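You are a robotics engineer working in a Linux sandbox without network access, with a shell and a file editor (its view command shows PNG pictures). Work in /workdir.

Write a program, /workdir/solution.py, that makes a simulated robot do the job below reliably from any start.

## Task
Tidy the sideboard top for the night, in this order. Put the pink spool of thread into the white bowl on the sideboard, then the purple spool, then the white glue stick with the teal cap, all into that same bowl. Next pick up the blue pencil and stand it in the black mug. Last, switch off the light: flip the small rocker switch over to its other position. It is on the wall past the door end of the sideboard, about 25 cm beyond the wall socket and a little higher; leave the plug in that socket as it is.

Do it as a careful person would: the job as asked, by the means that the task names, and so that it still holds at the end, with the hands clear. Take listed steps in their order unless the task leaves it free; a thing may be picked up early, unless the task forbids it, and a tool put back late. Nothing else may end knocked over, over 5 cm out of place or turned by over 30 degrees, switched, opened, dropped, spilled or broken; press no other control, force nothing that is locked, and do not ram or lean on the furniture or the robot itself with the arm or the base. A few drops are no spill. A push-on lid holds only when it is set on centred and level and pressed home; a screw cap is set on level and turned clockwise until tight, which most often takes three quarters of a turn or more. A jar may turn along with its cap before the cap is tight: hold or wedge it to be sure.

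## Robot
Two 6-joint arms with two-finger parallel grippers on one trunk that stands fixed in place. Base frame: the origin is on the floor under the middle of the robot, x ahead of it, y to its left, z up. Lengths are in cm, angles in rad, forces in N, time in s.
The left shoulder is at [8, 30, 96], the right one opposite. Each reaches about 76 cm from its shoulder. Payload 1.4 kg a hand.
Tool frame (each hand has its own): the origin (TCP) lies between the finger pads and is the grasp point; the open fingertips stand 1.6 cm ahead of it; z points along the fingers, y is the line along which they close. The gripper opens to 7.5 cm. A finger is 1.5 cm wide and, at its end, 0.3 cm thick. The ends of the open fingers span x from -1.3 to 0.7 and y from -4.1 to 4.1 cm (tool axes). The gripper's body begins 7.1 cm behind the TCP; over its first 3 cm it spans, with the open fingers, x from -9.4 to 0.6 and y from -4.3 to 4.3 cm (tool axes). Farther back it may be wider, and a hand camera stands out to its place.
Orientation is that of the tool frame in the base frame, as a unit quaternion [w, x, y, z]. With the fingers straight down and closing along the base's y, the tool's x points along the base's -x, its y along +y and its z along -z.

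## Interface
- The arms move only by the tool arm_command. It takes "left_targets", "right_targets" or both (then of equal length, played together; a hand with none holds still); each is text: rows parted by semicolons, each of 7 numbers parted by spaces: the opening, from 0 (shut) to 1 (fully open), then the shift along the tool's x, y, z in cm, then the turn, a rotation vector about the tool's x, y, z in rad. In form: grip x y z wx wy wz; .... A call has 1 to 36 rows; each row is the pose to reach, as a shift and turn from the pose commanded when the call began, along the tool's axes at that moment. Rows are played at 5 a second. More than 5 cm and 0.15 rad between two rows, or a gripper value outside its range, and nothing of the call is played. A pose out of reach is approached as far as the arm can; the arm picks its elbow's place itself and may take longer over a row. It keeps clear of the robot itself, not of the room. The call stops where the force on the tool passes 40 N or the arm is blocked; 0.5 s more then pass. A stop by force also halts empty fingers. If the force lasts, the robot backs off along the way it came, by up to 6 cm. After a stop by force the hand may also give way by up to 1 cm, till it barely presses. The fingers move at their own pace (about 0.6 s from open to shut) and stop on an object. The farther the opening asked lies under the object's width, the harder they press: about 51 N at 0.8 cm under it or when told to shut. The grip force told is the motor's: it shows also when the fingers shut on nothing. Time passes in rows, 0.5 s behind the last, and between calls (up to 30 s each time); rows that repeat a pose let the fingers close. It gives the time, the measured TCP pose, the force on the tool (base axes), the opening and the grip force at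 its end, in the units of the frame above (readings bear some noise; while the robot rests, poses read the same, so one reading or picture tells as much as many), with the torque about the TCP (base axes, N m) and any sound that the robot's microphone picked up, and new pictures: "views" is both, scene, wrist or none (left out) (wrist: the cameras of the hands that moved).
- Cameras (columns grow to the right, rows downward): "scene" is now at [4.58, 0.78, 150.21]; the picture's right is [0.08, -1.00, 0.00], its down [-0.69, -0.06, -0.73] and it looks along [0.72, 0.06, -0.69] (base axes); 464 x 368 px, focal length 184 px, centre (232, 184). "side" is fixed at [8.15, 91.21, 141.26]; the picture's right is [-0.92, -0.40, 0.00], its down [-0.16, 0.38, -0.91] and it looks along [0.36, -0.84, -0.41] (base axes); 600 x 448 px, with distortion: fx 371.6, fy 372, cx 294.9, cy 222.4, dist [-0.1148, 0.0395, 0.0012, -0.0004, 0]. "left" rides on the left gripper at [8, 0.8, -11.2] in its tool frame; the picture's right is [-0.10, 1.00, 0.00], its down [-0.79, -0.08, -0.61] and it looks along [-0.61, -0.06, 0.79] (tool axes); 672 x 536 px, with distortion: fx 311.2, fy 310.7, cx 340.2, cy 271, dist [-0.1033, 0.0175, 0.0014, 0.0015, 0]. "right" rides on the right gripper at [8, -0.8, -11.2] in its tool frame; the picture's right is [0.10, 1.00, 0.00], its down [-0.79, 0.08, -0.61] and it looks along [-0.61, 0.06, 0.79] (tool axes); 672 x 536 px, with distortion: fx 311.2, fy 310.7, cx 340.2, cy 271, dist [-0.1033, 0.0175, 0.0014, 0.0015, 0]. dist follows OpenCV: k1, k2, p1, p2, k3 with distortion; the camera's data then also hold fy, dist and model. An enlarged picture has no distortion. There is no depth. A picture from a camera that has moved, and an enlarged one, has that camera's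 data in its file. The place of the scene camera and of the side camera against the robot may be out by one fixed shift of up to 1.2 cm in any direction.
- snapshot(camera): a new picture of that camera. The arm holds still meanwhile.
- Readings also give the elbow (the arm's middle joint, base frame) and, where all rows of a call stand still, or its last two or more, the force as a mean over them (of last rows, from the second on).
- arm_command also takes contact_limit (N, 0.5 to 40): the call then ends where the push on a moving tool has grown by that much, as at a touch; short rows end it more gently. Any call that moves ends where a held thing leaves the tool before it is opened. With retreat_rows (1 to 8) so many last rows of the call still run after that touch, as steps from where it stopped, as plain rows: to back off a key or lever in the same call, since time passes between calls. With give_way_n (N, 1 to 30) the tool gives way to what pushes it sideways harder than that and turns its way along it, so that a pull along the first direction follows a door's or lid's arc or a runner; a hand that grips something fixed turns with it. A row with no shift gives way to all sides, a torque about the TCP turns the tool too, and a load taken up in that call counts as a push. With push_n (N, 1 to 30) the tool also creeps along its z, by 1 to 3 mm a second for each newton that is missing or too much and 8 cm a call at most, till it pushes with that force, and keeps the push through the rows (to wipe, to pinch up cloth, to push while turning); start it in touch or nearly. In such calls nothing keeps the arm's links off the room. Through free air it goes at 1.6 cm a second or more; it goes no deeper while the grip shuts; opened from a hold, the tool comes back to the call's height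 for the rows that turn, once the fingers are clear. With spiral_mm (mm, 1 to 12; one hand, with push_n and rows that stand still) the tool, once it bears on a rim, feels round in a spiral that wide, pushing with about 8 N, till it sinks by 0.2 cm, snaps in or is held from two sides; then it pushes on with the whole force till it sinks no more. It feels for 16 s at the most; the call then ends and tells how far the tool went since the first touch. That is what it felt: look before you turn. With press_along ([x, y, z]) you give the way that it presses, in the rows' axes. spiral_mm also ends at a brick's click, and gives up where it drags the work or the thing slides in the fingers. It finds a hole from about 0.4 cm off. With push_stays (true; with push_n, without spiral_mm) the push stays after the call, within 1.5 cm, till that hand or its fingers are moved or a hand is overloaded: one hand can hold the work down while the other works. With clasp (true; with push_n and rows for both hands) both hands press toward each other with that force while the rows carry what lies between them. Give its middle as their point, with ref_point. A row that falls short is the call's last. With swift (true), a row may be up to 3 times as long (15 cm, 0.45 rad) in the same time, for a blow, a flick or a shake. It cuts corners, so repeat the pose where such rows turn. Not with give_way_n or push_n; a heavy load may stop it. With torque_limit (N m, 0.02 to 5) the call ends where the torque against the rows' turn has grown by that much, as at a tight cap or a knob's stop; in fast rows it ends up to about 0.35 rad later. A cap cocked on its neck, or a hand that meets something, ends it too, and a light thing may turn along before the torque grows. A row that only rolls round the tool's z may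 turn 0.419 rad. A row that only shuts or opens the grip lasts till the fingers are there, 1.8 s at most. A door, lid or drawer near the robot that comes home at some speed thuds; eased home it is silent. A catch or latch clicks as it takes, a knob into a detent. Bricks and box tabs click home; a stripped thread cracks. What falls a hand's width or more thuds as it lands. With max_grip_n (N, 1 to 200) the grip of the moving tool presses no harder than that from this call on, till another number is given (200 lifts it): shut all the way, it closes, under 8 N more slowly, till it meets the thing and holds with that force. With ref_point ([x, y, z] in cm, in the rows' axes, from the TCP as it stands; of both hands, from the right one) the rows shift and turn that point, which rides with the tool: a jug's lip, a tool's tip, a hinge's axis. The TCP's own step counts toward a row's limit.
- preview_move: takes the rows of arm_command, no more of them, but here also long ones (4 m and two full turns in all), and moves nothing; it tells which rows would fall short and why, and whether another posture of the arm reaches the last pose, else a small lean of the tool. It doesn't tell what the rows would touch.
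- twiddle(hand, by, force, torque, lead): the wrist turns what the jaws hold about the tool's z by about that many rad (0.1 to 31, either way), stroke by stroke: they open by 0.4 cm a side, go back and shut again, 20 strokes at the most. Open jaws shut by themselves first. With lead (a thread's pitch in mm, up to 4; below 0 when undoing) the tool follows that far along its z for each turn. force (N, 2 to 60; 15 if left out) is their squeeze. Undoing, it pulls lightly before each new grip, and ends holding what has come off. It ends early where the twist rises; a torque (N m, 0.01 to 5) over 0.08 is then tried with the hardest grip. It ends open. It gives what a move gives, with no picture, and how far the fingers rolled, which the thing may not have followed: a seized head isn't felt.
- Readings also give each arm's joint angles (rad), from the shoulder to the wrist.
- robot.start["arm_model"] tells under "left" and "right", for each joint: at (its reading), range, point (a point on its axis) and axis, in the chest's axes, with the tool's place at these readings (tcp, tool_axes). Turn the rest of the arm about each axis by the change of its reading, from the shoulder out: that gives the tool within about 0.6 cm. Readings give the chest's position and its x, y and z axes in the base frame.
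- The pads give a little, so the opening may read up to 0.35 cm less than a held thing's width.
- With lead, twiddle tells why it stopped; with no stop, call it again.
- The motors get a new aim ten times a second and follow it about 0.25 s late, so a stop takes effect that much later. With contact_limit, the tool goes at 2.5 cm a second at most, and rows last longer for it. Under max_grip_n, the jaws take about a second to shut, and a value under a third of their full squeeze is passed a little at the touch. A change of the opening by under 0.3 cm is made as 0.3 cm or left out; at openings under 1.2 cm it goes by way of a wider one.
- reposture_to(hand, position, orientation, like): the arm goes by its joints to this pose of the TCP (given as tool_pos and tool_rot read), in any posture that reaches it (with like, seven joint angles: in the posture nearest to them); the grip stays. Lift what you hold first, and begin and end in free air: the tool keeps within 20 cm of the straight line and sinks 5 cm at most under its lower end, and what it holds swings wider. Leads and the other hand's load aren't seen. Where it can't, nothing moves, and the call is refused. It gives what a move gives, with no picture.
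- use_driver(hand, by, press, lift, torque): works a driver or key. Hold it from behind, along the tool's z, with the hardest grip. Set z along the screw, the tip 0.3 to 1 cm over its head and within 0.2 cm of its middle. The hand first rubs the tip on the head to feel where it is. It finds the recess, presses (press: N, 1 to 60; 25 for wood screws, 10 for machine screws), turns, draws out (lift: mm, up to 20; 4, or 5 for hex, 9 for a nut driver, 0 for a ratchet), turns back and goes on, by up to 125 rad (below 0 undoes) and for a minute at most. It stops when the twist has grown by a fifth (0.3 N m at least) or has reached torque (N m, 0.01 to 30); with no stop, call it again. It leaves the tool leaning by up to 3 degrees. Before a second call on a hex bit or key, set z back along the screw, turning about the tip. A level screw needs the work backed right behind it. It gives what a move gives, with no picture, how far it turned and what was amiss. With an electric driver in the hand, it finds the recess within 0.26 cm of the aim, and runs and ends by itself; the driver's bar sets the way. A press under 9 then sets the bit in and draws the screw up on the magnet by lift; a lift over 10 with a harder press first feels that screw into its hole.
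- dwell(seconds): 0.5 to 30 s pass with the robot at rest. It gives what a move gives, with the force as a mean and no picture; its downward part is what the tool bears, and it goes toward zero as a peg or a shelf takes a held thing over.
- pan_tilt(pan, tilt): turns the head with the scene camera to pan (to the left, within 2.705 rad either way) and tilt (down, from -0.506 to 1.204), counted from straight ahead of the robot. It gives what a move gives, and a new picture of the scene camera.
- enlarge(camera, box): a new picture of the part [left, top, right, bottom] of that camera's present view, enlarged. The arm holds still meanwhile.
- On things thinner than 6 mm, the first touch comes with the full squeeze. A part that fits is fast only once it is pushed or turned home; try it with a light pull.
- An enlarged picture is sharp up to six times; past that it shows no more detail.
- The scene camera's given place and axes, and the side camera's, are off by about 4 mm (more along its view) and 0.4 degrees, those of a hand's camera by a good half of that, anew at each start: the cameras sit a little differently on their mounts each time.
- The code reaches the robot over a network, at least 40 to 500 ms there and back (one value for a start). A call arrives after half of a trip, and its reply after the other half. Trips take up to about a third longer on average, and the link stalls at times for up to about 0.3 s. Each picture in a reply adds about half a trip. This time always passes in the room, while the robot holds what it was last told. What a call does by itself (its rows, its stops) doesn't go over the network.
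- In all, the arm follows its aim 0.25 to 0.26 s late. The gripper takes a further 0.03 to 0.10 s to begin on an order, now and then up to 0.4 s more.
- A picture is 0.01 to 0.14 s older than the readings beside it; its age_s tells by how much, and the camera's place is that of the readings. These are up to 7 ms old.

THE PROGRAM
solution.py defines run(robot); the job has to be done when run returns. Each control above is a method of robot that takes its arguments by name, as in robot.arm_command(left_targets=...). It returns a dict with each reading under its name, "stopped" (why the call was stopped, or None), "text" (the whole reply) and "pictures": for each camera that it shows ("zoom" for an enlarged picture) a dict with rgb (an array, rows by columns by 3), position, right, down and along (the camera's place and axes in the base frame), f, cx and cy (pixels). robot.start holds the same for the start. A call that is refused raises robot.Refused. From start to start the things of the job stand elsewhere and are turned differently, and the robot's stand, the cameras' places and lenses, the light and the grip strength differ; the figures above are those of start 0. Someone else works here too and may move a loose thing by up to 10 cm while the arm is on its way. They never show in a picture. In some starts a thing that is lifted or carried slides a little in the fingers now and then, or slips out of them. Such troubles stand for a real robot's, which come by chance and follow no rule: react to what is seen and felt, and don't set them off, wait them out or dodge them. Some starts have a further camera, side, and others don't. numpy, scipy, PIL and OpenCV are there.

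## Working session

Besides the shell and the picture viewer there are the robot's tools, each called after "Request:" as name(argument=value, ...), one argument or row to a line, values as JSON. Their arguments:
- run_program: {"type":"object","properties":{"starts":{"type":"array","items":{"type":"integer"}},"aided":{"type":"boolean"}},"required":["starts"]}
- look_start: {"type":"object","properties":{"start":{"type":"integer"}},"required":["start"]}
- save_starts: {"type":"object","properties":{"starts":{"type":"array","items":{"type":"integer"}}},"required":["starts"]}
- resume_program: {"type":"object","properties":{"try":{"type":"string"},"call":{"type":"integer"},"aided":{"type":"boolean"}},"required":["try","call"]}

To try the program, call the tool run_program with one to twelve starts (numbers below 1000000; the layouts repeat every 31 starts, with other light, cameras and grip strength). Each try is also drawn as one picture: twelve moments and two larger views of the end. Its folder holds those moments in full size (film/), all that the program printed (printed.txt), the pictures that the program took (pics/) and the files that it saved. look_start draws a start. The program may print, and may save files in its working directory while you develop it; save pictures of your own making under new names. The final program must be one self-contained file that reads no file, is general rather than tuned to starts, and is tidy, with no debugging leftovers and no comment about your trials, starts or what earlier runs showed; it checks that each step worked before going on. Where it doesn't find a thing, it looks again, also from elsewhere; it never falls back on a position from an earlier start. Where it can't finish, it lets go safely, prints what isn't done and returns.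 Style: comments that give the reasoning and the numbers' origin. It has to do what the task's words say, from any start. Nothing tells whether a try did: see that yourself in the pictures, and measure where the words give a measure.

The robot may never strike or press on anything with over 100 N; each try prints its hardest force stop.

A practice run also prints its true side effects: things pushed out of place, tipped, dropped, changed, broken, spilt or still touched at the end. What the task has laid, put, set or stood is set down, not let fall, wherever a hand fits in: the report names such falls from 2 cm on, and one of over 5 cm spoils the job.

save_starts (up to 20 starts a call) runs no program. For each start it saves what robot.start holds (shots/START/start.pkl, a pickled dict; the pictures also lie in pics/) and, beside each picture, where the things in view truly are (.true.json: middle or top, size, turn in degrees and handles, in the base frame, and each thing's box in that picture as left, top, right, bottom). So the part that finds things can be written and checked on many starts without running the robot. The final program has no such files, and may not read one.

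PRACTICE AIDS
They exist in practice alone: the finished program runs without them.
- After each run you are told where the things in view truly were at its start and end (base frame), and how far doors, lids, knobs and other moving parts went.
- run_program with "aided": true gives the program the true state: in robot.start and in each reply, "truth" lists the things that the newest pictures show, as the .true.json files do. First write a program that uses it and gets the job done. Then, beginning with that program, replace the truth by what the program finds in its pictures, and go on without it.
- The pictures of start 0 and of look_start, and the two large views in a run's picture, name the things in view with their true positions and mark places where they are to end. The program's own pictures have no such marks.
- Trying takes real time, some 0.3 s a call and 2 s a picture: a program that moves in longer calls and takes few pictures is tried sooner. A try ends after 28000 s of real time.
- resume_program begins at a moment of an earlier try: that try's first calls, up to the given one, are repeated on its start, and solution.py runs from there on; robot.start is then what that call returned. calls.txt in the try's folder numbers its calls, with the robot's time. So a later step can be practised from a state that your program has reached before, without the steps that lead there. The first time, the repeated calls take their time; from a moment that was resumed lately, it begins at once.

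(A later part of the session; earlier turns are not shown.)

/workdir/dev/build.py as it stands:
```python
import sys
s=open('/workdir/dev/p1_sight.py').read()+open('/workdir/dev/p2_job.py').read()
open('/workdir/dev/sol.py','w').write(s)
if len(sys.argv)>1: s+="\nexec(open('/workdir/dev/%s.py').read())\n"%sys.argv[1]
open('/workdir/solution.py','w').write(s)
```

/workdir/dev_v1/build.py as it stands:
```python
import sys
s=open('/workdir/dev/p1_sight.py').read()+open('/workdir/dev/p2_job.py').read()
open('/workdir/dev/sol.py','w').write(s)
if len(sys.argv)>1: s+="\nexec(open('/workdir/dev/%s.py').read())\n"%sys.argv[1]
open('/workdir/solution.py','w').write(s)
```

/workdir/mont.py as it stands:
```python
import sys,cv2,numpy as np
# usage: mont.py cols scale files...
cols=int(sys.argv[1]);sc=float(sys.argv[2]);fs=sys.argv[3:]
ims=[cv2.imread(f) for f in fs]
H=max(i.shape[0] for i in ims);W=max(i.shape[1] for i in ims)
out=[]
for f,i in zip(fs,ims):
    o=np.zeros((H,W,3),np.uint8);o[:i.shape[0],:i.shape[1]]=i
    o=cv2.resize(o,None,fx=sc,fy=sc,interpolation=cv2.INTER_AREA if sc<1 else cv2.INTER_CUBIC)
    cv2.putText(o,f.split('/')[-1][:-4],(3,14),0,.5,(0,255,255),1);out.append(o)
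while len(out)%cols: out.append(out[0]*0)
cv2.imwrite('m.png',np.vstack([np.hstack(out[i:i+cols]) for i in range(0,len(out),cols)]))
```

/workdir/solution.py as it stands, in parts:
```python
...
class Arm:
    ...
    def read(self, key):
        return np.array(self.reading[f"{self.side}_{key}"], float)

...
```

```bash
cd /workdir && sed -n 720,1060p dev/p2_job.py
```

```text
        view = View(self.robot.start["pictures"]["scene"])
        world.room = turn(-align_with_room(view, np.eye(3), yaws, np.eye(3))[0] * UP)
        for arm in self.arms.values():
            # Straight up first: the hand starts low, and maybe beside the mug.
            arm.go(arm.position + (98.5 - arm.position[2]) * UP)
            arm.look(world.room)
            self.park(arm)
        world.wall = self.find_switch()[0]

    def head_view(self, pan, tilt):
        return View(self.robot.pan_tilt(pan=pan, tilt=tilt)["pictures"]["scene"])

    def head_closer(self, view, centre, half):
        reply = self.robot.enlarge(camera="scene", box=view.box_round(centre, half))
        return View(reply["pictures"]["zoom"])

    def survey(self, needed):
        """Find everything anew with the head; look with the hands for needed things it misses."""
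        world, before = self.world, copy(self.world)
        self.clear_view()
        whole = self.head_view(*HEAD_ON_TOP)
        # Two halves that overlap by a pencil's length; enlarged, a spool is some 25 px wide.
        views = [self.head_closer(whole, WORK_MIDDLE + [0, side * 16, 3], (22, 24, 3))
                 for side in (-1, 1)]
        world.iron, world.things = find_iron(whole), {}
        for name in (BOWL, MUG, *ORDER):
            if found := best_of(world.search(view, name) for view in views):
                world.things[name] = found
        world.footing = world.footing or [thing.centre for thing in world.things.values()]
        for side, place, yaw, tilt in LOOKOUTS:
            if all(name in world.things for name in needed):
                break
            arm = self.arms[side]
            arm.opening = FULLY_OPEN
            self.travel(arm, np.array(place), hand_axes(yaw, tilt))
            view = arm.look(world.room)
            for name in needed:
                if name not in world.things and (thing := world.search(view, name)):
                    world.things[name] = thing
        # The bowl's near wall may hide a spool that has been seen in it before.
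        for name in set(ORDER) - {*world.things, *needed}:
            if before.inside(name, BOWL) and BOWL in world.things:
                shift = world.things[BOWL].centre - before.things[BOWL].centre
                world.things[name] = before.things[name].shifted(shift)
        return [name for name in needed if name not in world.things]

    def measure_vessel(self, view, vessel):
        """The bowl or mug as a hand's camera sees it, if it sees it well."""
        seen = find_vessel(view, vessel, self.world.things[vessel].centre, (12, 12),
                           np.arange(-2.75, 2.8, 0.25))
        return seen if seen and seen.score > 0.5 else None

    def sight_vessel(self, arm, vessel, yaw):
        """Look down on the bowl or mug, to learn where the hand is against it."""
        for _ in range(3):
            plan = plan_sight(self.world, arm, vessel, yaw)
            if plan is None:
                raise Setback(f"the {arm.side} hand can't look into the {vessel}")
            self.travel(arm, plan.position, plan.axes)
            view = arm.look(self.world.room)
            seen = self.measure_vessel(view, vessel)
            if seen and not self.world.register(arm, view, vessel, seen):
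                arm.located = True
                return
            if not (seen or self.vessel_moved(vessel)):
                break
        raise Setback(f"the {vessel} is no longer where it was")

    def vessel_moved(self, vessel):
        """Whether the head sees the bowl or mug in a new place, which is then noted."""
        known = self.world.things[vessel].centre
        view = self.head_closer(self.head_view(*HEAD_ON_TOP), known, (18, 18, 4))
        seen = self.world.search(view, vessel, known, 12)
        moved = seen and seen.score > 0.5 and norm(seen.centre - known) > 1.5
        if moved:
            self.world.update(vessel, seen)
        return moved

    def pencil_swivelled(self, arm):
        """Whether the head sees that the pencil has turned in the fingers, which is then noted."""
        held, axes = arm.held[1], arm.axes
        expected = held.placed(arm.position, axes)
        view = self.head_closer(self.head_view(*HEAD_ON_TOP), expected.centre, 9)
        axis = held_pencil_axis(view, expected, axes[:, 1])
        # The head's measure is good to 1 degree; 3 degrees put the foot 0.7 cm off.
        if axis is None or axis @ expected.axis > np.cos(np.radians(3)):
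            return False
        beyond_grip = (held.centre - [0, 0, 1.2]) @ held.axis  # it is held 0.4 cm from the tips
        arm.held = PENCIL, Thing(held.centre + beyond_grip * (axis @ axes - held.axis), axis @ axes)
        return True

    def inspect(self, arm, name):
        """Measure a thing and its neighbours from above. Returns whether any of them had moved."""
        world, shape = self.world, SHAPES[name]
        view = arm.look(world.room)
        seen = world.find_again(view, name)
        if seen is None:
            raise Setback(f"the {name} is no longer where it was")
        if name != PENCIL:
            colour = seen.centre + np.mean(shape.parts[0][1:]) * seen.axis
            seen = size_up(arm.look_closer(view, colour, 2.6), name, seen) or seen
        moved = world.register(arm, view, name, seen)
        return world.notice(view, [other for other in SHAPES if other != name]) or moved

    # ---- taking and leaving

    def pick(self, name):
        """Take a thing, and return the arm that holds it."""
        world, failed = self.world, list(self.tried)
        for _ in range(7):
            plan, expected = plan_grasp(world, self.arms.values(), name, failed), world.things[name]
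            if plan is None:
                raise Setback(f"there is no free way to grasp the {name}")
            self.tried.append(plan)
            arm = plan.arm
            held = in_tool_axes(expected, plan.position, plan.axes)
            arm.opening = width(name, held) + APPROACH_PLAY
            if not arm.located:
                self.sight_vessel(arm, BOWL, arm.facing(world.things[BOWL].centre))
                continue
            self.travel(arm, plan.entry, plan.axes)
            if self.inspect(arm, name):
                continue
            plan = self.tried[-1] = plan.following(expected, world.things[name])
            if self.descend(plan, name):
                return arm
            arm.go(plan.entry)
            if not self.inspect(arm, name):  # it is still there, but hidden from this side
                failed.append(plan)
        raise Setback(f"the {name} doesn't stay in one place")

    def descend(self, plan, name):
        """Go down on a thing and lift it. Returns False if it no longer shows in its place."""
        world, arm, thing = self.world, plan.arm, self.world.things[name]
        # Stage by stage, each joint keeps its direction and with that its lag.
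        for above in (HOVER - 2, LAST_LOOK):
            arm.go(plan.position + above * UP, plan.axes)
        view = arm.look(world.room)
        seen = world.find_again(view, name)
        if seen and seen.score > 0.88 and norm(seen.centre - thing.centre) < 1.2:
            arm.offset = arm.offset + flat(thing.centre - seen.centre)
        elif not still_shows(view, name, thing):
            return False
        arm.go(plan.position + 1.2 * UP, plan.axes, 0.8)
        if name == PENCIL:
            # The pencil is so thin that the fingertips have to feel for the top.
            arm.feel(plan.position, -UP, 3.2)
            arm.offset = arm.offset + (plan.position[2] - arm.position[2]) * UP
        else:
            arm.go(plan.position, plan.axes, 0.8)
            arm.settle(plan.position, plan.axes, 0.3)
        held = in_tool_axes(thing, arm.position, arm.axes)
        arm.shut()
        if not arm.holds(width(name, held)):
            arm.let_go(width(name, held) + APPROACH_PLAY, plan.entry)
            raise Setback(f"the fingers missed the {name}")
        arm.held = name, held
        del world.things[name]
        arm.go(plan_lift(world, arm), pace=1.2)
        return True

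    def come_over_vessel(self, arm):
        """Bring the held thing above its vessel, and return the plan for setting it down."""
        world, name = self.world, arm.held[0]
        vessel = vessel_for(name)
        for _ in range(4):
            plan, expected = plan_leaving(world, arm, *arm.held), world.things[vessel]
            if plan is None:
                raise Setback(f"there is no free way into the {vessel}")
            # With the fingers more than 45 degrees from straight down, the camera looks past it.
            if plan.axes[2, 2] > -0.7:
                self.sight_vessel(arm, vessel, bearing(np.cross(plan.axes[:, 1], UP)))
            if norm(world.things[vessel].centre - expected.centre) > 0.1:
                continue
            self.travel(arm, plan.entry, plan.axes)
            view = arm.look(world.room)
            seen = self.measure_vessel(view, vessel)
            moved = world.register(arm, view, vessel, seen) if seen else self.vessel_moved(vessel)
            moved = moved or (self.pencil_swivelled(arm) if name == PENCIL
                              else world.notice(view, (PINK, PURPLE)))
            if not moved:
                return plan
        raise Setback(f"the {vessel} doesn't stay in one place")

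    @staticmethod
    def set_down(plan):
        """Lower the held thing until it rests. Returns False if it does so much too early."""
        arm, rise = plan.arm, plan.entry - plan.position
        # Stages of about 3 cm bound the force on anything that is in the way to some 12 N.
        for above in np.linspace(rise[2], 1.5, round(rise[2] / 3) + 1)[1:]:
            arm.go(plan.position + rise * above / rise[2], plan.axes, 0.7)
            if arm.position[2] > plan.position[2] + above + 1.5:
                return False
        arm.feel(plan.position, -UP, 4.0)
        return True

    def place(self, arm):
        """Set the held thing down in its vessel."""
        plan = self.come_over_vessel(arm)
        name, held = arm.held
        arm.go(plan.entry - 0.6 * UP, plan.axes)
        arm.settle(plan.entry - 1.0 * UP, plan.axes, 0.5)
        if not self.set_down(plan):
            arm.go(plan.entry)
            raise Setback(f"the {name} met something on its way into the {vessel_for(name)}")
        self.world.things[name] = held.placed(arm.position, arm.axes)
        if name == PENCIL:  # it stands between the fingers, so they leave along their pads
            arm.let_go(PENCIL_RELEASE, plan.position + plan.axes @ [-3.5, 0, -3.5])
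        else:
            arm.let_go(width(name, held) + RELEASE_PLAY, plan.entry)

    def recover(self):
        """Put a thing that is still held down on the top, and get the hands clear."""
        for arm in self.arms.values():
            if arm.held:
                plan = plan_top(self.world, self.arms.values(), self.tried[-1])
                self.travel(arm, plan.entry, plan.axes)
                self.set_down(plan)
                arm.let_go(width(*arm.held) + APPROACH_PLAY, plan.entry)
            elif not arm.parked and arm.position[2] < TOP + 12:
                arm.go(flat(arm.position) + (TOP + 12) * UP)

    def put_away(self, name):
        """Bring one thing into its vessel. Returns whether it is seen there."""
        vessel, self.tried = vessel_for(name), []
        for attempt in range(ATTEMPTS + 1):
            try:
                self.recover()
                if attempt or name not in self.world.things or vessel not in self.world.things:
                    missing = self.survey([BOWL, vessel, name])
                    if missing:
                        print(f"Not seen anywhere: {', '.join(missing)}")
                        return False
                if self.world.inside(name, vessel):
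                    return True
                if attempt < ATTEMPTS:
                    self.place(self.pick(name))
            except (Setback, self.robot.Refused) as setback:
                print(f"Setback with the {name}: {setback}")
        return False

    # ---- the switch

    def find_switch(self):
        """The switch's plate and its rocker's lean as the head sees them, or (None, None)."""
        room = self.world.room
        for pan in (-0.4, -0.75, 0.0):
            whole = self.head_view(pan, 0.45)
            # The wall lies just within the arms' reach, a switch at about elbow height above it.
            near = np.array([74.0, 70 * np.tan(pan), 118.0])
            wide = self.head_closer(whole, near, (1, 28, 22))
            for _ in range(3):
                rough = find_plate(wide, room, near, (28, 22), np.arange(-15, 16, 3), 0.05, 0.2)
                if rough is None:
                    break
                view = self.head_closer(whole, rough.centre, (1, 8, 8))
                plate = find_plate(view, room, rough.centre, (2, 2), np.arange(-8, 8.1, 0.5),
                                   0.04, 0.08)
                lean = rocker_lean(view, room, plate) if plate else None
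                if lean is not None and 0.25 < abs(lean) < 1.3:  # 7 degrees on 5.5 cm are 0.67 cm
                    return plate, lean
                wide.mask_out(np.array([[*rough.centre, 0.7 * PLATE]]))  # the socket is as large
        return None, None

    def press_rocker(self, plate, lean):
        """Press the half of the rocker that stands out, with the shut fingers, until it clicks."""
        world, arm, inward = self.world, self.arms["right"], plate.axis
        arm.opening = 0
        spot = plate.centre + np.sign(lean) * 0.28 * ROCKER[1] * UP - ROCKER_PROUD * inward
        # Pointing upwards brings the wrist nearer to the shoulder's height, and so reaches farther.
        swing, tilt = grid(np.radians(np.arange(-20, 21, 5)), np.radians(np.arange(85, 126, 5)))
        axes = hand_axes(bearing(inward) + swing, tilt)
        # A corner of the fingers' ends touches first: 1.6 cm ahead of the TCP, 0.7 cm aside.
        positions = spot - 1.6 * axes[..., 2] - np.outer(0.7 * abs(np.cos(tilt)), inward)
        # The head's measure of the wall's distance is rough, so plan as deep as the arm can go.
        for depth in np.arange(3, -5, -0.5):
            plan = cheapest(arm, positions + depth * inward, axes, positions - 5 * inward,
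                            (tilt - np.pi / 2) ** 2 + swing ** 2)
            if plan:
                break
        else:
            raise Setback("the switch is out of reach")
        touch = plan.position - depth * inward
        # The camera is below the fingers and looks upwards, so it sees the plate from lower down.
        self.travel(arm, touch - 11 * inward - 5 * UP, plan.axes)
        for back, within in ((11, 6), (5.5, 2)):
            arm.go(touch - back * inward - 0.45 * back * UP, plan.axes)
            view = arm.look_closer(arm.look(world.room), plate.centre, (1, 5 + within, 5 + within))
            seen = find_plate(view, world.room, plate.centre, (within, within),
                              np.arange(-within, within, 0.2), 0.012, 0.06)
            if seen is None:
                raise Setback("the hand doesn't see the switch")
            arm.offset = arm.offset + plate.centre - seen.centre
        arm.go(touch - 3.5 * inward, plan.axes)
        arm.go(touch - 1.5 * inward, plan.axes)
        arm.settle(touch - 1.2 * inward, plan.axes, 0.35)
        # Along its length the arm is stiff, so a stride is shorter than the rocker's travel.
        arm.feel(touch, inward, 3.5, give=2.5, stride=0.3)
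        arm.go(arm.position - 2.5 * inward, pace=0.3)
        arm.go(touch - 10 * inward)

    def flip_switch(self):
        """Returns whether the rocker is seen in its other position."""
        before = None
        for attempt in range(ATTEMPTS + 1):
            try:
                self.clear_view()
                plate, lean = self.find_switch()
                if plate is None:
                    print("Not seen anywhere: light switch")
                    return False
                before, self.world.wall = before or lean, plate
                if lean * before < 0:
                    return True
                if attempt < ATTEMPTS:
                    self.press_rocker(plate, lean)
            except (Setback, self.robot.Refused) as setback:
                print(f"Setback with the switch: {setback}")
        return False


def run(robot):
    job, left = Job(robot), [*ORDER, SWITCH]
    try:
        job.prepare()
        for _ in range(2 * len(left)):
            if not (job.flip_switch() if left[0] == SWITCH else job.put_away(left[0])):
                break
            # A thing that the head sees outside its vessel again goes back in before the next.
            again = [name for name in ORDER if name not in left and job.world.astray(name)]
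            left = again + left[1:]
            if not left:
                break
        job.recover()
        job.clear_view()
    except (Setback, robot.Refused) as setback:
        print(f"Stopped: {setback}")
    print("Not done: " + ", ".join(left) if left else "All done.")
```

```bash
cd /workdir && python3 dev/build.py && grep -c -i -E "truth|shim|trace" solution.py; wc -l solution.py; cp solution.py dev/final_v1.py; python3 -c "import ast;ast.parse(open('/workdir/solution.py').read())"
```

```text
0
1691 solution.py
```

Request:
run_program(
  starts=[53,54,55,56,57,58,59,60,61,62],
  aided=false,
)

```text
start 53: the program ran to its end; ended at 298 s after 177 calls; force stops 0; side effects: none; picture: runs/017_start53/film.png
truly, at the start (base frame, cm): thread spool middle [45.1, -5.1, 82.1], turned -179.0 degrees; finished blue flower bowl middle [44.0, 10.0, 83.0], turned 90.0 degrees; thread spool middle [39.2, -5.0, 82.1], turned -152.0 degrees; glue stick middle [33.9, -0.7, 84.8], turned 129.0 degrees; pencil middle [36.9, 26.7, 80.4], turned -107.0 degrees; mug middle [55.0, 36.3, 84.7], turned -8.0 degrees; light switch rocker middle [68.4, -35.0, 119.3], turned to 7.0 degrees (shut -7.0, open 7.0); iron heat dial middle [58.8, 9.5, 88.5], turned to 0.0 degrees (shut 0.0, open 270.0); silicone iron rest middle [58.8, 11.0, 80.3], turned -90.0 degrees; iron middle [58.8, 11.0, 88.2], turned -90.0 degrees; iron cord middle [60.8, -12.7, 73.8]; gift card middle [37.8, 62.0, 80.2], its own corners [[34.5, 68.6, 80.0], [33.6, 55.9, 80.0], [41.1, 55.4, 80.0], [42.0, 68.1, 80.0]], 100% lying open; ink pad middle [57.8, 59.0, 80.8], turned -90.0 degrees; top sideboard drawer middle [42.2, 57.0, 63.0], slid to 0.0 (shut 0.0, open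 30.8); iron plug middle [68.8, -11.0, 104.0], turned -90.0 degrees
truly, at the end (base frame, cm): thread spool middle [42.1, 9.3, 82.6], turned 176.0 degrees; finished blue flower bowl middle [44.0, 10.0, 83.0], turned 90.0 degrees; thread spool middle [45.3, 8.2, 82.6], turned 180.0 degrees; glue stick middle [45.6, 11.8, 85.3], turned 153.0 degrees; pencil middle [52.1, 38.0, 87.8], turned -52.0 degrees; mug middle [55.0, 36.3, 84.7], turned -8.0 degrees; light switch rocker middle [68.4, -35.0, 119.3], turned to -7.0 degrees (shut -7.0, open 7.0); gift card middle [37.8, 62.0, 80.2], its own corners [[34.5, 68.6, 80.0], [33.6, 55.9, 80.0], [41.1, 55.4, 80.0], [42.0, 68.1, 80.0]], 100% lying open; ink pad middle [57.8, 59.0, 80.8], turned -90.0 degrees; iron plug middle [68.8, -11.0, 104.0], turned -90.0 degrees; craft stamp middle [59.8, 71.0, 83.9], turned -90.0 degrees; iron cord middle [60.8, -12.7, 73.8]
truly, parts that move: light switch rocker turns from -7 (shut) to 7 (open) degrees: 7 at the start, -7 to 7 on the way, -7 at the end; iron heat dial turns from 0 (shut) to 270 (open) degrees: 0 at the start, 0 to 0 on the way, 0 at the end; top sideboard drawer slides from 0 (shut) to 308 (open) mm: 0 at the start, 0 to 0 on the way, 0 at the end; right sideboard door turns from 0 (shut) to 108 (open) degrees: 0 at the start, 0 to 0 on the way, 0 at the end
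All done.

start 54: the program ran to its end; ended at 289 s after 177 calls; force stops 0; side effects: none; picture: runs/017_start54/film.png
truly, at the start (base frame, cm): thread spool middle [49.8, -10.2, 82.1], turned 112.0 degrees; finished blue flower bowl middle [49.0, 5.0, 83.0], turned 90.0 degrees; thread spool middle [37.5, -15.8, 82.1], turned -24.0 degrees; glue stick middle [37.8, -9.6, 84.8], turned 79.0 degrees; pencil middle [37.4, 11.1, 80.4], turned 71.0 degrees; mug middle [42.6, 29.9, 84.7], turned 59.0 degrees; light switch rocker middle [73.4, -40.0, 119.3], turned to 7.0 degrees (shut -7.0, open 7.0); gift card middle [42.8, 57.0, 80.2], its own corners [[39.5, 63.6, 80.0], [38.6, 50.9, 80.0], [46.1, 50.4, 80.0], [47.0, 63.1, 80.0]], 100% lying open; iron cord middle [65.8, -17.7, 73.8]; top sideboard drawer middle [47.2, 52.0, 63.0], slid to 0.0 (shut 0.0, open 30.8); iron plug middle [73.8, -16.0, 104.0], turned -90.0 degrees; ink pad middle [62.8, 54.0, 80.8], turned -90.0 degrees; silicone iron rest middle [63.8, 6.0, 80.3], turned -90.0 degrees; iron heat dial middle [63.8, 4.5, 88.5], turned to 0.0 degrees (shut 0.0, open 270.0); iron middle [63.8, 6.0, 88.2], turned -90.0 degrees
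truly, at the end (base frame, cm): thread spool middle [46.7, 4.0, 82.6], turned 121.0 degrees; finished blue flower bowl middle [49.0, 5.0, 83.0], turned 90.0 degrees; thread spool middle [49.0, 7.4, 82.6], turned -26.0 degrees; glue stick middle [51.9, 3.6, 85.3], turned 99.0 degrees; pencil middle [42.3, 30.2, 87.8], turned -93.0 degrees; mug middle [42.6, 29.9, 84.7], turned 59.0 degrees; light switch rocker middle [73.4, -40.0, 119.3], turned to -7.0 degrees (shut -7.0, open 7.0); iron plug middle [73.8, -16.0, 104.0], turned -90.0 degrees; ink pad middle [62.8, 54.0, 80.8], turned -90.0 degrees; iron cord middle [65.8, -17.7, 73.8]
truly, parts that move: light switch rocker turns from -7 (shut) to 7 (open) degrees: 7 at the start, -7 to 7 on the way, -7 at the end; top sideboard drawer slides from 0 (shut) to 308 (open) mm: 0 at the start, 0 to 0 on the way, 0 at the end; iron heat dial turns from 0 (shut) to 270 (open) degrees: 0 at the start, 0 to 0 on the way, 0 at the end; right sideboard door turns from 0 (shut) to 108 (open) degrees: 0 at the start, 0 to 0 on the way, 0 at the end
All done.

start 55: the program ran to its end; ended at 332 s after 214 calls; force stops 1, the hardest at 40 N; side effects: none; picture: runs/017_start55/film.png
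truly, at the start (base frame, cm): thread spool middle [52.7, 0.8, 82.1], turned 3.0 degrees; finished blue flower bowl middle [54.0, 15.0, 83.0], turned 90.0 degrees; thread spool middle [39.5, 0.7, 82.1], turned -14.0 degrees; glue stick middle [47.0, -5.5, 84.8], turned -132.0 degrees; pencil middle [43.0, 37.5, 80.4], turned -140.0 degrees; mug middle [59.7, 37.8, 84.7], turned -28.0 degrees; light switch rocker middle [78.4, -30.0, 119.3], turned to 7.0 degrees (shut -7.0, open 7.0); iron heat dial middle [68.8, 14.5, 88.5], turned to 0.0 degrees (shut 0.0, open 270.0); iron middle [68.8, 16.0, 88.2], turned -90.0 degrees; silicone iron rest middle [68.8, 16.0, 80.3], turned -90.0 degrees; gift card middle [47.8, 67.0, 80.2], its own corners [[44.5, 73.6, 80.0], [43.6, 60.9, 80.0], [51.1, 60.4, 80.0], [52.0, 73.1, 80.0]], 100% lying open; iron cord middle [70.8, -7.7, 73.8]; top sideboard drawer middle [52.2, 62.0, 63.0], slid to 0.0 (shut 0.0, open 30.8); ink pad middle [67.8, 64.0, 80.8], turned -90.0 degrees
truly, at the end (base frame, cm): thread spool middle [55.3, 12.8, 82.6], turned -46.0 degrees; finished blue flower bowl middle [54.0, 15.0, 83.0], turned 90.0 degrees; thread spool middle [51.5, 15.2, 82.6], turned 9.0 degrees; glue stick middle [56.0, 16.9, 85.3], turned -109.0 degrees; pencil middle [56.4, 39.7, 87.9], turned -58.0 degrees; mug middle [59.7, 37.8, 84.7], turned -28.0 degrees; light switch rocker middle [78.4, -30.0, 119.3], turned to -7.0 degrees (shut -7.0, open 7.0); gift card middle [47.8, 67.0, 80.2], its own corners [[44.5, 73.6, 80.0], [43.6, 60.9, 80.0], [51.1, 60.4, 80.0], [52.0, 73.1, 80.0]], 100% lying open
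truly, parts that move: light switch rocker turns from -7 (shut) to 7 (open) degrees: 7 at the start, -7 to 7 on the way, -7 at the end; iron heat dial turns from 0 (shut) to 270 (open) degrees: 0 at the start, 0 to 0 on the way, 0 at the end; top sideboard drawer slides from 0 (shut) to 308 (open) mm: 0 at the start, 0 to 0 on the way, 0 at the end; right sideboard door turns from 0 (shut) to 108 (open) degrees: 0 at the start, 0 to 0 on the way, 0 at the end
Setback with the pencil: the fingers missed the pencil
All done.

start 56: the program ran to its end; ended at 276 s after 186 calls; force stops 0; side effects: none; picture: runs/017_start56/film.png
truly, at the start (base frame, cm): thread spool middle [49.4, -4.9, 82.1], turned 143.0 degrees; finished blue flower bowl middle [49.7, 16.9, 83.0], turned 91.0 degrees; thread spool middle [55.7, -1.8, 82.1], turned 74.0 degrees; glue stick middle [34.1, -2.1, 84.8], turned 95.0 degrees; pencil middle [36.2, 34.0, 80.4], turned 85.0 degrees; mug middle [52.5, 44.9, 84.7], turned 159.0 degrees; light switch rocker middle [73.4, -30.0, 119.3], turned to 7.0 degrees (shut -7.0, open 7.0); iron heat dial middle [63.8, 14.5, 88.5], turned to 0.0 degrees (shut 0.0, open 270.0); iron middle [63.8, 16.0, 88.2], turned -90.0 degrees; silicone iron rest middle [63.8, 16.0, 80.3], turned -90.0 degrees; iron cord middle [65.8, -7.7, 73.8]; ink pad middle [62.8, 64.0, 80.8], turned -90.0 degrees; top sideboard drawer middle [47.2, 62.0, 63.0], slid to 0.0 (shut 0.0, open 30.8); iron plug middle [73.8, -6.0, 104.0], turned -90.0 degrees
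truly, at the end (base frame, cm): thread spool middle [46.9, 16.9, 82.6], turned -163.0 degrees; finished blue flower bowl middle [49.7, 16.9, 83.0], turned 91.0 degrees; thread spool middle [51.0, 19.0, 82.6], turned 118.0 degrees; glue stick middle [49.9, 14.7, 85.3], turned 129.0 degrees; pencil middle [52.7, 46.7, 88.8], turned 130.0 degrees; mug middle [52.5, 44.9, 84.7], turned 159.0 degrees; light switch rocker middle [73.4, -30.0, 119.3], turned to -7.0 degrees (shut -7.0, open 7.0); ink pad middle [62.8, 64.0, 80.8], turned -90.0 degrees
truly, parts that move: light switch rocker turns from -7 (shut) to 7 (open) degrees: 7 at the start, -7 to 7 on the way, -7 at the end; iron heat dial turns from 0 (shut) to 270 (open) degrees: 0 at the start, 0 to 0 on the way, 0 at the end; top sideboard drawer slides from 0 (shut) to 308 (open) mm: 0 at the start, 0 to 0 on the way, 0 at the end; right sideboard door turns from 0 (shut) to 108 (open) degrees: 0 at the start, 0 to 0 on the way, 0 at the end
All done.

start 57: the program ran to its end; ended at 274 s after 187 calls; force stops 0; side effects: none; picture: runs/017_start57/film.png
truly, at the start (base frame, cm): thread spool middle [52.6, -1.7, 82.1], turned -161.0 degrees; finished blue flower bowl middle [49.0, 10.0, 83.0], turned 90.0 degrees; thread spool middle [54.5, -10.2, 82.1], turned 124.0 degrees; glue stick middle [41.5, -0.5, 84.8], turned -165.0 degrees; pencil middle [38.8, 18.1, 80.4], turned 100.0 degrees; mug middle [49.4, 30.7, 84.7], turned -90.0 degrees; light switch rocker middle [73.4, -35.0, 119.3], turned to 7.0 degrees (shut -7.0, open 7.0); iron heat dial middle [63.8, 9.5, 88.5], turned to 0.0 degrees (shut 0.0, open 270.0); silicone iron rest middle [63.8, 11.0, 80.3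], turned -90.0 degrees; iron middle [63.8, 11.0, 88.2], turned -90.0 degrees; gift card middle [42.8, 62.0, 80.2], its own corners [[39.5, 68.6, 80.0], [38.6, 55.9, 80.0], [46.1, 55.4, 80.0], [47.0, 68.1, 80.0]], 100% lying open; iron cord middle [65.8, -12.7, 73.8]; ink pad middle [62.8, 59.0, 80.8], turned -90.0 degrees; top sideboard drawer middle [47.2, 57.0, 63.0], slid to 0.0 (shut 0.0, open 30.8); iron plug middle [73.8, -11.0, 104.0], turned -90.0 degrees
truly, at the end (base frame, cm): thread spool middle [50.8, 16.7, 82.6], turned 162.0 degrees; finished blue flower bowl middle [48.4, 15.2, 83.0], turned 91.0 degrees; thread spool middle [45.5, 16.3, 82.6], turned 167.0 degrees; glue stick middle [48.6, 12.6, 85.3], turned -144.0 degrees; pencil middle [49.0, 35.3, 88.7], turned 115.0 degrees; mug middle [49.4, 30.7, 84.7], turned -89.0 degrees; light switch rocker middle [73.4, -35.0, 119.3], turned to -7.0 degrees (shut -7.0, open 7.0); ink pad middle [62.8, 59.0, 80.8], turned -90.0 degrees
truly, parts that move: light switch rocker turns from -7 (shut) to 7 (open) degrees: 7 at the start, -7 to 7 on the way, -7 at the end; iron heat dial turns from 0 (shut) to 270 (open) degrees: 0 at the start, 0 to 0 on the way, 0 at the end; top sideboard drawer slides from 0 (shut) to 308 (open) mm: 0 at the start, 0 to 0 on the way, 0 at the end; right sideboard door turns from 0 (shut) to 108 (open) degrees: 0 at the start, 0 to 0 on the way, 0 at the end
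All done.

start 58: the program ran to its end; ended at 339 s after 180 calls; force stops 0; side effects: none; picture: runs/017_start58/film.png
truly, at the start (base frame, cm): thread spool middle [53.8, -8.1, 82.1], turned 96.0 degrees; finished blue flower bowl middle [48.3, 10.4, 83.0], turned 178.0 degrees; thread spool middle [40.1, -6.7, 82.1], turned -91.0 degrees; glue stick middle [44.4, -1.5, 84.8], turned 55.0 degrees; pencil middle [34.9, 28.6, 80.4], turned -93.0 degrees; mug middle [52.6, 35.1, 84.7], turned 36.0 degrees; light switch rocker middle [73.4, -35.0, 119.3], turned to 7.0 degrees (shut -7.0, open 7.0); iron heat dial middle [63.8, 9.5, 88.5], turned to 0.0 degrees (shut 0.0, open 270.0); silicone iron rest middle [63.8, 11.0, 80.3], turned -90.0 degrees; iron middle [63.8, 11.0, 88.2], turned -90.0 degrees; gift card middle [42.8, 62.0, 80.2], its own corners [[39.5, 68.6, 80.0], [38.6, 55.9, 80.0], [46.1, 55.4, 80.0], [47.0, 68.1, 80.0]], 100% lying open; iron cord middle [65.8, -12.7, 73.8]; ink pad middle [62.8, 59.0, 80.8], turned -90.0 degrees; top sideboard drawer middle [47.2, 57.0, 63.0], slid to 0.0 (shut 0.0, open 30.8); iron plug middle [73.8, -11.0, 104.0], turned -90.0 degrees
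truly, at the end (base frame, cm): thread spool middle [45.7, 9.4, 82.6], turned 99.0 degrees; finished blue flower bowl middle [48.3, 10.4, 83.0], turned 178.0 degrees; thread spool middle [50.6, 9.2, 82.6], turned -125.0 degrees; glue stick middle [49.1, 12.6, 85.3], turned 110.0 degrees; pencil middle [51.3, 35.9, 87.8], turned -79.0 degrees; mug middle [52.6, 35.1, 84.7], turned 36.0 degrees; light switch rocker middle [73.4, -35.0, 119.3], turned to -7.0 degrees (shut -7.0, open 7.0); gift card middle [42.8, 62.0, 80.2], its own corners [[39.5, 68.6, 80.0], [38.6, 55.9, 80.0], [46.1, 55.4, 80.0], [47.0, 68.1, 80.0]], 100% lying open; stained plywood gift tag middle [42.8, 79.0, 80.1], turned -81.0 degrees; ink pad middle [62.8, 59.0, 80.8], turned -90.0 degrees
truly, parts that move: light switch rocker turns from -7 (shut) to 7 (open) degrees: 7 at the start, -7 to 7 on the way, -7 at the end; iron heat dial turns from 0 (shut) to 270 (open) degrees: 0 at the start, 0 to 0 on the way, 0 at the end; top sideboard drawer slides from 0 (shut) to 308 (open) mm: 0 at the start, 0 to 0 on the way, 0 at the end; right sideboard door turns from 0 (shut) to 108 (open) degrees: 0 at the start, 0 to 0 on the way, 0 at the end
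All done.

start 59: the program ran to its end; ended at 312 s after 183 calls; force stops 0; side effects: none; picture: runs/017_start59/film.png
truly, at the start (base frame, cm): thread spool middle [61.3, -7.3, 82.1], turned 140.0 degrees; finished blue flower bowl middle [54.0, 10.0, 83.0], turned 90.0 degrees; thread spool middle [56.2, -1.4, 82.1], turned -15.0 degrees; glue stick middle [41.7, 0.9, 84.8], turned 115.0 degrees; pencil middle [43.1, 27.4, 80.4], turned 76.0 degrees; mug middle [60.2, 33.3, 84.7], turned 2.0 degrees; light switch rocker middle [78.4, -35.0, 119.3], turned to 7.0 degrees (shut -7.0, open 7.0); gift card middle [47.8, 62.0, 80.2], its own corners [[44.5, 68.6, 80.0], [43.6, 55.9, 80.0], [51.1, 55.4, 80.0], [52.0, 68.1, 80.0]], 100% lying open; iron heat dial middle [68.8, 9.5, 88.5], turned to 0.0 degrees (shut 0.0, open 270.0); silicone iron rest middle [68.8, 11.0, 80.3], turned -90.0 degrees; iron middle [68.8, 11.0, 88.2], turned -90.0 degrees; iron cord middle [70.8, -12.7, 73.8]; top sideboard drawer middle [52.2, 57.0, 63.0], slid to 0.0 (shut 0.0, open 30.8); ink pad middle [67.8, 59.0, 80.8], turned -90.0 degrees
truly, at the end (base frame, cm): thread spool middle [55.0, 12.9, 82.6], turned 171.0 degrees; finished blue flower bowl middle [54.2, 10.2, 83.0], turned 90.0 degrees; thread spool middle [51.5, 9.0, 82.6], turned -70.0 degrees; glue stick middle [55.7, 8.0, 85.3], turned 133.0 degrees; pencil middle [58.5, 35.9, 88.6], turned 103.0 degrees; mug middle [60.2, 33.3, 84.7], turned 2.0 degrees; light switch rocker middle [78.4, -35.0, 119.3], turned to -7.0 degrees (shut -7.0, open 7.0); gift card middle [47.8, 62.0, 80.2], its own corners [[44.5, 68.6, 80.0], [43.6, 55.9, 80.0], [51.1, 55.4, 80.0], [52.0, 68.1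, 80.0]], 100% lying open; stained plywood gift tag middle [47.8, 79.0, 80.1], turned -81.0 degrees
truly, parts that move: light switch rocker turns from -7 (shut) to 7 (open) degrees: 7 at the start, -7 to 7 on the way, -7 at the end; iron heat dial turns from 0 (shut) to 270 (open) degrees: 0 at the start, 0 to 0 on the way, 0 at the end; top sideboard drawer slides from 0 (shut) to 308 (open) mm: 0 at the start, 0 to 0 on the way, 0 at the end; right sideboard door turns from 0 (shut) to 108 (open) degrees: 0 at the start, 0 to 0 on the way, 0 at the end
All done.

start 60: the program ran to its end; ended at 271 s after 185 calls; force stops 0; side effects: none; picture: runs/017_start60/film.png
truly, at the start (base frame, cm): thread spool middle [45.7, 0.6, 82.1], turned 92.0 degrees; finished blue flower bowl middle [52.6, 20.4, 83.0], turned -8.0 degrees; thread spool middle [45.7, 6.8, 82.1], turned 23.0 degrees; glue stick middle [40.4, 7.2, 84.8], turned -125.0 degrees; pencil middle [40.4, 34.7, 80.4], turned 105.0 degrees; mug middle [58.9, 40.1, 84.7], turned 51.0 degrees; light switch rocker middle [78.4, -30.0, 119.3], turned to 7.0 degrees (shut -7.0, open 7.0); iron heat dial middle [68.8, 14.5, 88.5], turned to 0.0 degrees (shut 0.0, open 270.0); iron middle [68.8, 16.0, 88.2], turned -90.0 degrees; silicone iron rest middle [68.8, 16.0, 80.3], turned -90.0 degrees; gift card middle [47.8, 67.0, 80.2], its own corners [[44.5, 73.6, 80.0], [43.6, 60.9, 80.0], [51.1, 60.4, 80.0], [52.0, 73.1, 80.0]], 100% lying open; iron cord middle [70.8, -7.7, 73.8]; top sideboard drawer middle [52.2, 62.0, 63.0], slid to 0.0 (shut 0.0, open 30.8); ink pad middle [67.8, 64.0, 80.8], turned -90.0 degrees
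truly, at the end (base frame, cm): thread spool middle [50.4, 21.5, 82.6], turned 91.0 degrees; finished blue flower bowl middle [52.6, 20.4, 83.0], turned -8.0 degrees; thread spool middle [54.7, 21.4, 82.6], turned 11.0 degrees; glue stick middle [52.4, 18.1, 85.3], turned -107.0 degrees; pencil middle [57.0, 41.4, 88.7], turned 114.0 degrees; mug middle [58.9, 40.1, 84.7], turned 51.0 degrees; light switch rocker middle [78.4, -30.0, 119.3], turned to -7.0 degrees (shut -7.0, open 7.0); gift card middle [47.8, 67.0, 80.2], its own corners [[44.5, 73.6, 80.0], [43.6, 60.9, 80.0], [51.1, 60.4, 80.0], [52.0, 73.1, 80.0]], 100% lying open
truly, parts that move: light switch rocker turns from -7 (shut) to 7 (open) degrees: 7 at the start, -7 to 7 on the way, -7 at the end; iron heat dial turns from 0 (shut) to 270 (open) degrees: 0 at the start, 0 to 0 on the way, 0 at the end; top sideboard drawer slides from 0 (shut) to 308 (open) mm: 0 at the start, 0 to 0 on the way, 0 at the end; right sideboard door turns from 0 (shut) to 108 (open) degrees: 0 at the start, 0 to 0 on the way, 0 at the end
All done.

start 61: the program ran to its end; ended at 328 s after 182 calls; force stops 0; side effects: none; picture: runs/017_start61/film.png
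truly, at the start (base frame, cm): thread spool middle [33.9, -4.2, 82.1], turned -139.0 degrees; finished blue flower bowl middle [44.0, 10.0, 83.0], turned 90.0 degrees; thread spool middle [39.2, -3.4, 82.1], turned 74.0 degrees; glue stick middle [33.2, 3.6, 84.8], turned -78.0 degrees; pencil middle [37.2, 28.8, 80.4], turned 52.0 degrees; mug middle [50.0, 32.8, 84.7], turned -179.0 degrees; light switch rocker middle [68.4, -35.0, 119.3], turned to 7.0 degrees (shut -7.0, open 7.0); iron heat dial middle [58.8, 9.5, 88.5], turned to 0.0 degrees (shut 0.0, open 270.0); silicone iron rest middle [58.8, 11.0, 80.3], turned -90.0 degrees; iron middle [58.8, 11.0, 88.2], turned -90.0 degrees; iron cord middle [60.8, -12.7, 73.8]; gift card middle [37.8, 62.0, 80.2], its own corners [[34.5, 68.6, 80.0], [33.6, 55.9, 80.0], [41.1, 55.4, 80.0], [42.0, 68.1, 80.0]], 100% lying open; ink pad middle [57.8, 59.0, 80.8], turned -90.0 degrees; top sideboard drawer middle [42.2, 57.0, 63.0], slid to 0.0 (shut 0.0, open 30.8); iron plug middle [68.8, -11.0, 104.0], turned -90.0 degrees
truly, at the end (base frame, cm): thread spool middle [41.9, 11.4, 82.6], turned -25.0 degrees; finished blue flower bowl middle [44.0, 10.0, 83.0], turned 90.0 degrees; thread spool middle [44.1, 8.0, 82.6], turned 17.0 degrees; glue stick middle [46.6, 12.0, 85.3], turned -82.0 degrees; pencil middle [51.2, 34.5, 87.8], turned -59.0 degrees; mug middle [50.0, 32.8, 84.7], turned -179.0 degrees; light switch rocker middle [68.4, -35.0, 119.3], turned to -7.0 degrees (shut -7.0, open 7.0); gift card middle [37.8, 62.0, 80.2], its own corners [[34.5, 68.6, 80.0], [33.6, 55.9, 80.0], [41.1, 55.4, 80.0], [42.0, 68.1, 80.0]], 100% lying open; ink pad middle [57.8, 59.0, 80.8], turned -90.0 degrees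; iron plug middle [68.8, -11.0, 104.0], turned -90.0 degrees; craft stamp middle [59.8, 71.0, 83.9], turned -90.0 degrees
truly, parts that move: light switch rocker turns from -7 (shut) to 7 (open) degrees: 7 at the start, -7 to 7 on the way, -7 at the end; iron heat dial turns from 0 (shut) to 270 (open) degrees: 0 at the start, 0 to 0 on the way, 0 at the end; top sideboard drawer slides from 0 (shut) to 308 (open) mm: 0 at the start, 0 to 0 on the way, 0 at the end; right sideboard door turns from 0 (shut) to 108 (open) degrees: 0 at the start, 0 to 0 on the way, 0 at the end
All done.

start 62: the program ran to its end; ended at 277 s after 179 calls; force stops 0; side effects: none; picture: runs/017_start62/film.png
truly, at the start (base frame, cm): thread spool middle [53.6, -0.1, 82.1], turned 79.0 degrees; finished blue flower bowl middle [43.3, 19.5, 83.0], turned 2.0 degrees; thread spool middle [41.4, -0.7, 82.1], turned 61.0 degrees; glue stick middle [33.9, 0.4, 84.8], turned -77.0 degrees; pencil middle [38.1, 35.9, 80.4], turned -53.0 degrees; mug middle [61.7, 41.0, 84.7], turned 82.0 degrees; light switch rocker middle [73.4, -30.0, 119.3], turned to 7.0 degrees (shut -7.0, open 7.0); iron heat dial middle [63.8, 14.5, 88.5], turned to 0.0 degrees (shut 0.0, open 270.0); iron middle [63.8, 16.0, 88.2], turned -90.0 degrees; silicone iron rest middle [63.8, 16.0, 80.3], turned -90.0 degrees; iron cord middle [65.8, -7.7, 73.8]; gift card middle [42.8, 67.0, 80.2], its own corners [[39.5, 73.6, 80.0], [38.6, 60.9, 80.0], [46.1, 60.4, 80.0], [47.0, 73.1, 80.0]], 100% lying open; ink pad middle [62.8, 64.0, 80.8], turned -90.0 degrees; top sideboard drawer middle [47.2, 62.0, 63.0], slid to 0.0 (shut 0.0, open 30.8); iron plug middle [73.8, -6.0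, 104.0], turned -90.0 degrees
truly, at the end (base frame, cm): thread spool middle [41.2, 19.6, 82.6], turned 85.0 degrees; finished blue flower bowl middle [43.3, 19.5, 83.0], turned 2.0 degrees; thread spool middle [44.5, 17.6, 82.6], turned 36.0 degrees; glue stick middle [45.4, 21.4, 85.3], turned -60.0 degrees; pencil middle [59.8, 40.2, 87.8], turned -48.0 degrees; mug middle [61.7, 41.0, 84.7], turned 82.0 degrees; light switch rocker middle [73.4, -30.0, 119.3], turned to -7.0 degrees (shut -7.0, open 7.0); gift card middle [42.8, 67.0, 80.2], its own corners [[39.5, 73.6, 80.0], [38.6, 60.9, 80.0], [46.1, 60.4, 80.0], [47.0, 73.1, 80.0]], 100% lying open; ink pad middle [62.8, 64.0, 80.8], turned -90.0 degrees
truly, parts that move: light switch rocker turns from -7 (shut) to 7 (open) degrees: 7 at the start, -7 to 7 on the way, -7 at the end; iron heat dial turns from 0 (shut) to 270 (open) degrees: 0 at the start, 0 to 0 on the way, 0 at the end; top sideboard drawer slides from 0 (shut) to 308 (open) mm: 0 at the start, 0 to 0 on the way, 0 at the end; right sideboard door turns from 0 (shut) to 108 (open) degrees: 0 at the start, 0 to 0 on the way, 0 at the end
All done.
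```

View /workdir/runs/017_start57/film.png

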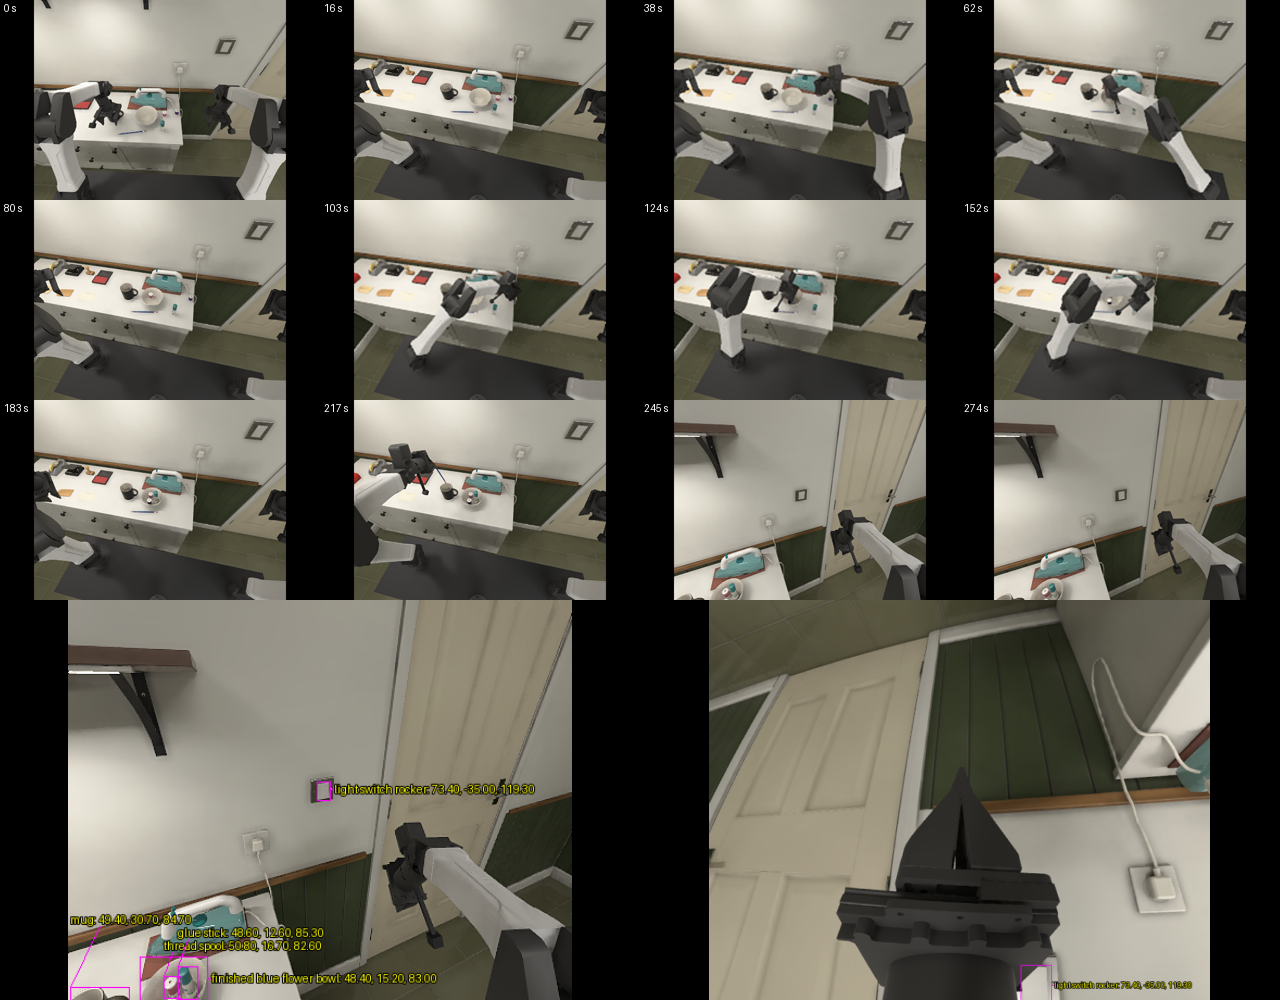

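```bash
cd /workdir && ls runs/017_start55; sed -n 112,175p runs/017_start55/calls.txt | cut -c1-170
```

```text
calls.txt
film
film.png
pics
printed.txt
solution.py
112 169.7 s arm_command
113 171.4 s arm_command
114 173.2 s arm_command
115 175.2 s arm_command
116 176.7 s arm_command
117 178.1 s arm_command
118 179.6 s arm_command
119 181.0 s arm_command
120 182.4 s arm_command
121 184.3 s arm_command
122 186.7 s arm_command
123 191.3 s arm_command
124 192.4 s pan_tilt
125 192.6 s enlarge
126 192.8 s enlarge
127 197.1 s arm_command
128 200.6 s arm_command
129 201.7 s dwell
130 201.8 s snapshot
131 203.6 s arm_command
132 205.0 s arm_command
133 206.1 s dwell
134 206.3 s snapshot
135 207.9 s arm_command
136 209.3 s arm_command
137 210.8 s arm_command
138 212.2 s arm_command
139 213.6 s arm_command
140 214.8 s arm_command
141 217.9 s arm_command
142 220.1 s arm_command
143 221.8 s arm_command
144 225.2 s arm_command
145 228.7 s arm_command
146 229.8 s pan_tilt
147 230.0 s enlarge
148 230.2 s enlarge
149 233.9 s arm_command
150 235.1 s dwell
151 235.2 s snapshot
152 237.0 s arm_command
153 238.5 s arm_command
154 239.6 s dwell
155 239.7 s snapshot
156 241.3 s arm_command
157 242.8 s arm_command
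158 244.2 s arm_command
159 245.7 s arm_command
160 247.1 s arm_command
161 249.1 s arm_command
162 251.4 s arm_command
163 255.1 s arm_command
164 256.2 s dwell
165 256.4 s snapshot
166 261.8 s arm_command
167 262.9 s dwell
168 263.0 s snapshot
169 264.4 s pan_tilt
170 264.6 s enlarge
171 265.9 s pan_tilt
172 266.1 s enlarge
173 267.6 s arm_command
174 269.2 s arm_command
175 271.1 s arm_command
```

```bash
cd /workdir && ls runs/017_start55/pics | grep png | tr '\n' ' '; echo; ls runs/017_start57/pics | grep png | tail -22 | tr '\n' ' '; cat dev/show.py; cat runs/017_start55/printed.txt
```

```text
000_left.png 000_right.png 000_scene.png 000_side.png 003_left.png 008_right.png 011_scene.png 012_zoom.png 013_zoom.png 014_scene.png 015_zoom.png 016_zoom.png 020_left.png 024_left.png 025_zoom.png 029_left.png 033_left.png 034_zoom.png 038_left.png 039_zoom.png 044_left.png 053_left.png 057_left.png 075_scene.png 076_zoom.png 077_zoom.png 081_left.png 082_zoom.png 087_left.png 095_left.png 115_scene.png 116_zoom.png 117_zoom.png 121_left.png 122_zoom.png 126_left.png 135_left.png 150_scene.png 151_zoom.png 152_zoom.png 156_left.png 161_left.png 175_scene.png 176_zoom.png 177_zoom.png 180_left.png 184_left.png 196_left.png 199_left.png 200_scene.png 201_zoom.png 202_scene.png 203_zoom.png 219_scene.png 220_zoom.png 221_zoom.png 222_scene.png 223_zoom.png 224_zoom.png 228_right.png 229_zoom.png 232_right.png 233_zoom.png 245_scene.png 246_zoom.png 247_zoom.png 
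149_zoom.png 152_left.png 157_left.png 169_left.png 173_left.png 174_scene.png 175_zoom.png 176_scene.png 177_zoom.png 191_scene.png 192_zoom.png 193_zoom.png 194_scene.png 195_zoom.png 196_zoom.png 200_right.png 201_zoom.png 204_right.png 205_zoom.png 217_scene.png 218_zoom.png 219_zoom.png import sys; from lg import *
# show.py run cols scale n1 n2 ... : pictures of those calls
run=sys.argv[1];L=load(run);L=[l for l in L if l[0]!='preview_move'];fs=[]
for n in sys.argv[4:]:
    p=pic(L[int(n)][2]);f=f'/tmp/{run[4:]}_{n}.png';cv2.imwrite(f,p['rgb'][...,::-1]);fs.append(f)
import subprocess;subprocess.run(['python3','/workdir/mont.py',sys.argv[2],sys.argv[3],*fs])
Setback with the pencil: the fingers missed the pencil
All done.
```

```bash
cd /workdir && python3 mont.py 3 0.8 runs/017_start57/pics/193_zoom.png runs/017_start55/pics/152_zoom.png runs/017_start55/pics/156_left.png runs/017_start55/pics/161_left.png runs/017_start55/pics/177_zoom.png runs/017_start55/pics/184_left.png; head -c 600 runs/017_start55/pics/161_left.json
```

```text
{"position": [41.77, 37.76, 96.46], "right": [0.8192, -0.5733, -0.0136], "down": [-0.5325, -0.7693, 0.353], "along": [-0.2129, -0.2819, -0.9356], "f": 311.2, "cx": 340.2, "cy": 271.0, "fy": 310.7, "dist": [-0.1033, 0.0175, 0.0014, 0.0015, 0], "model": "radial", "age_s": 0.023}
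```

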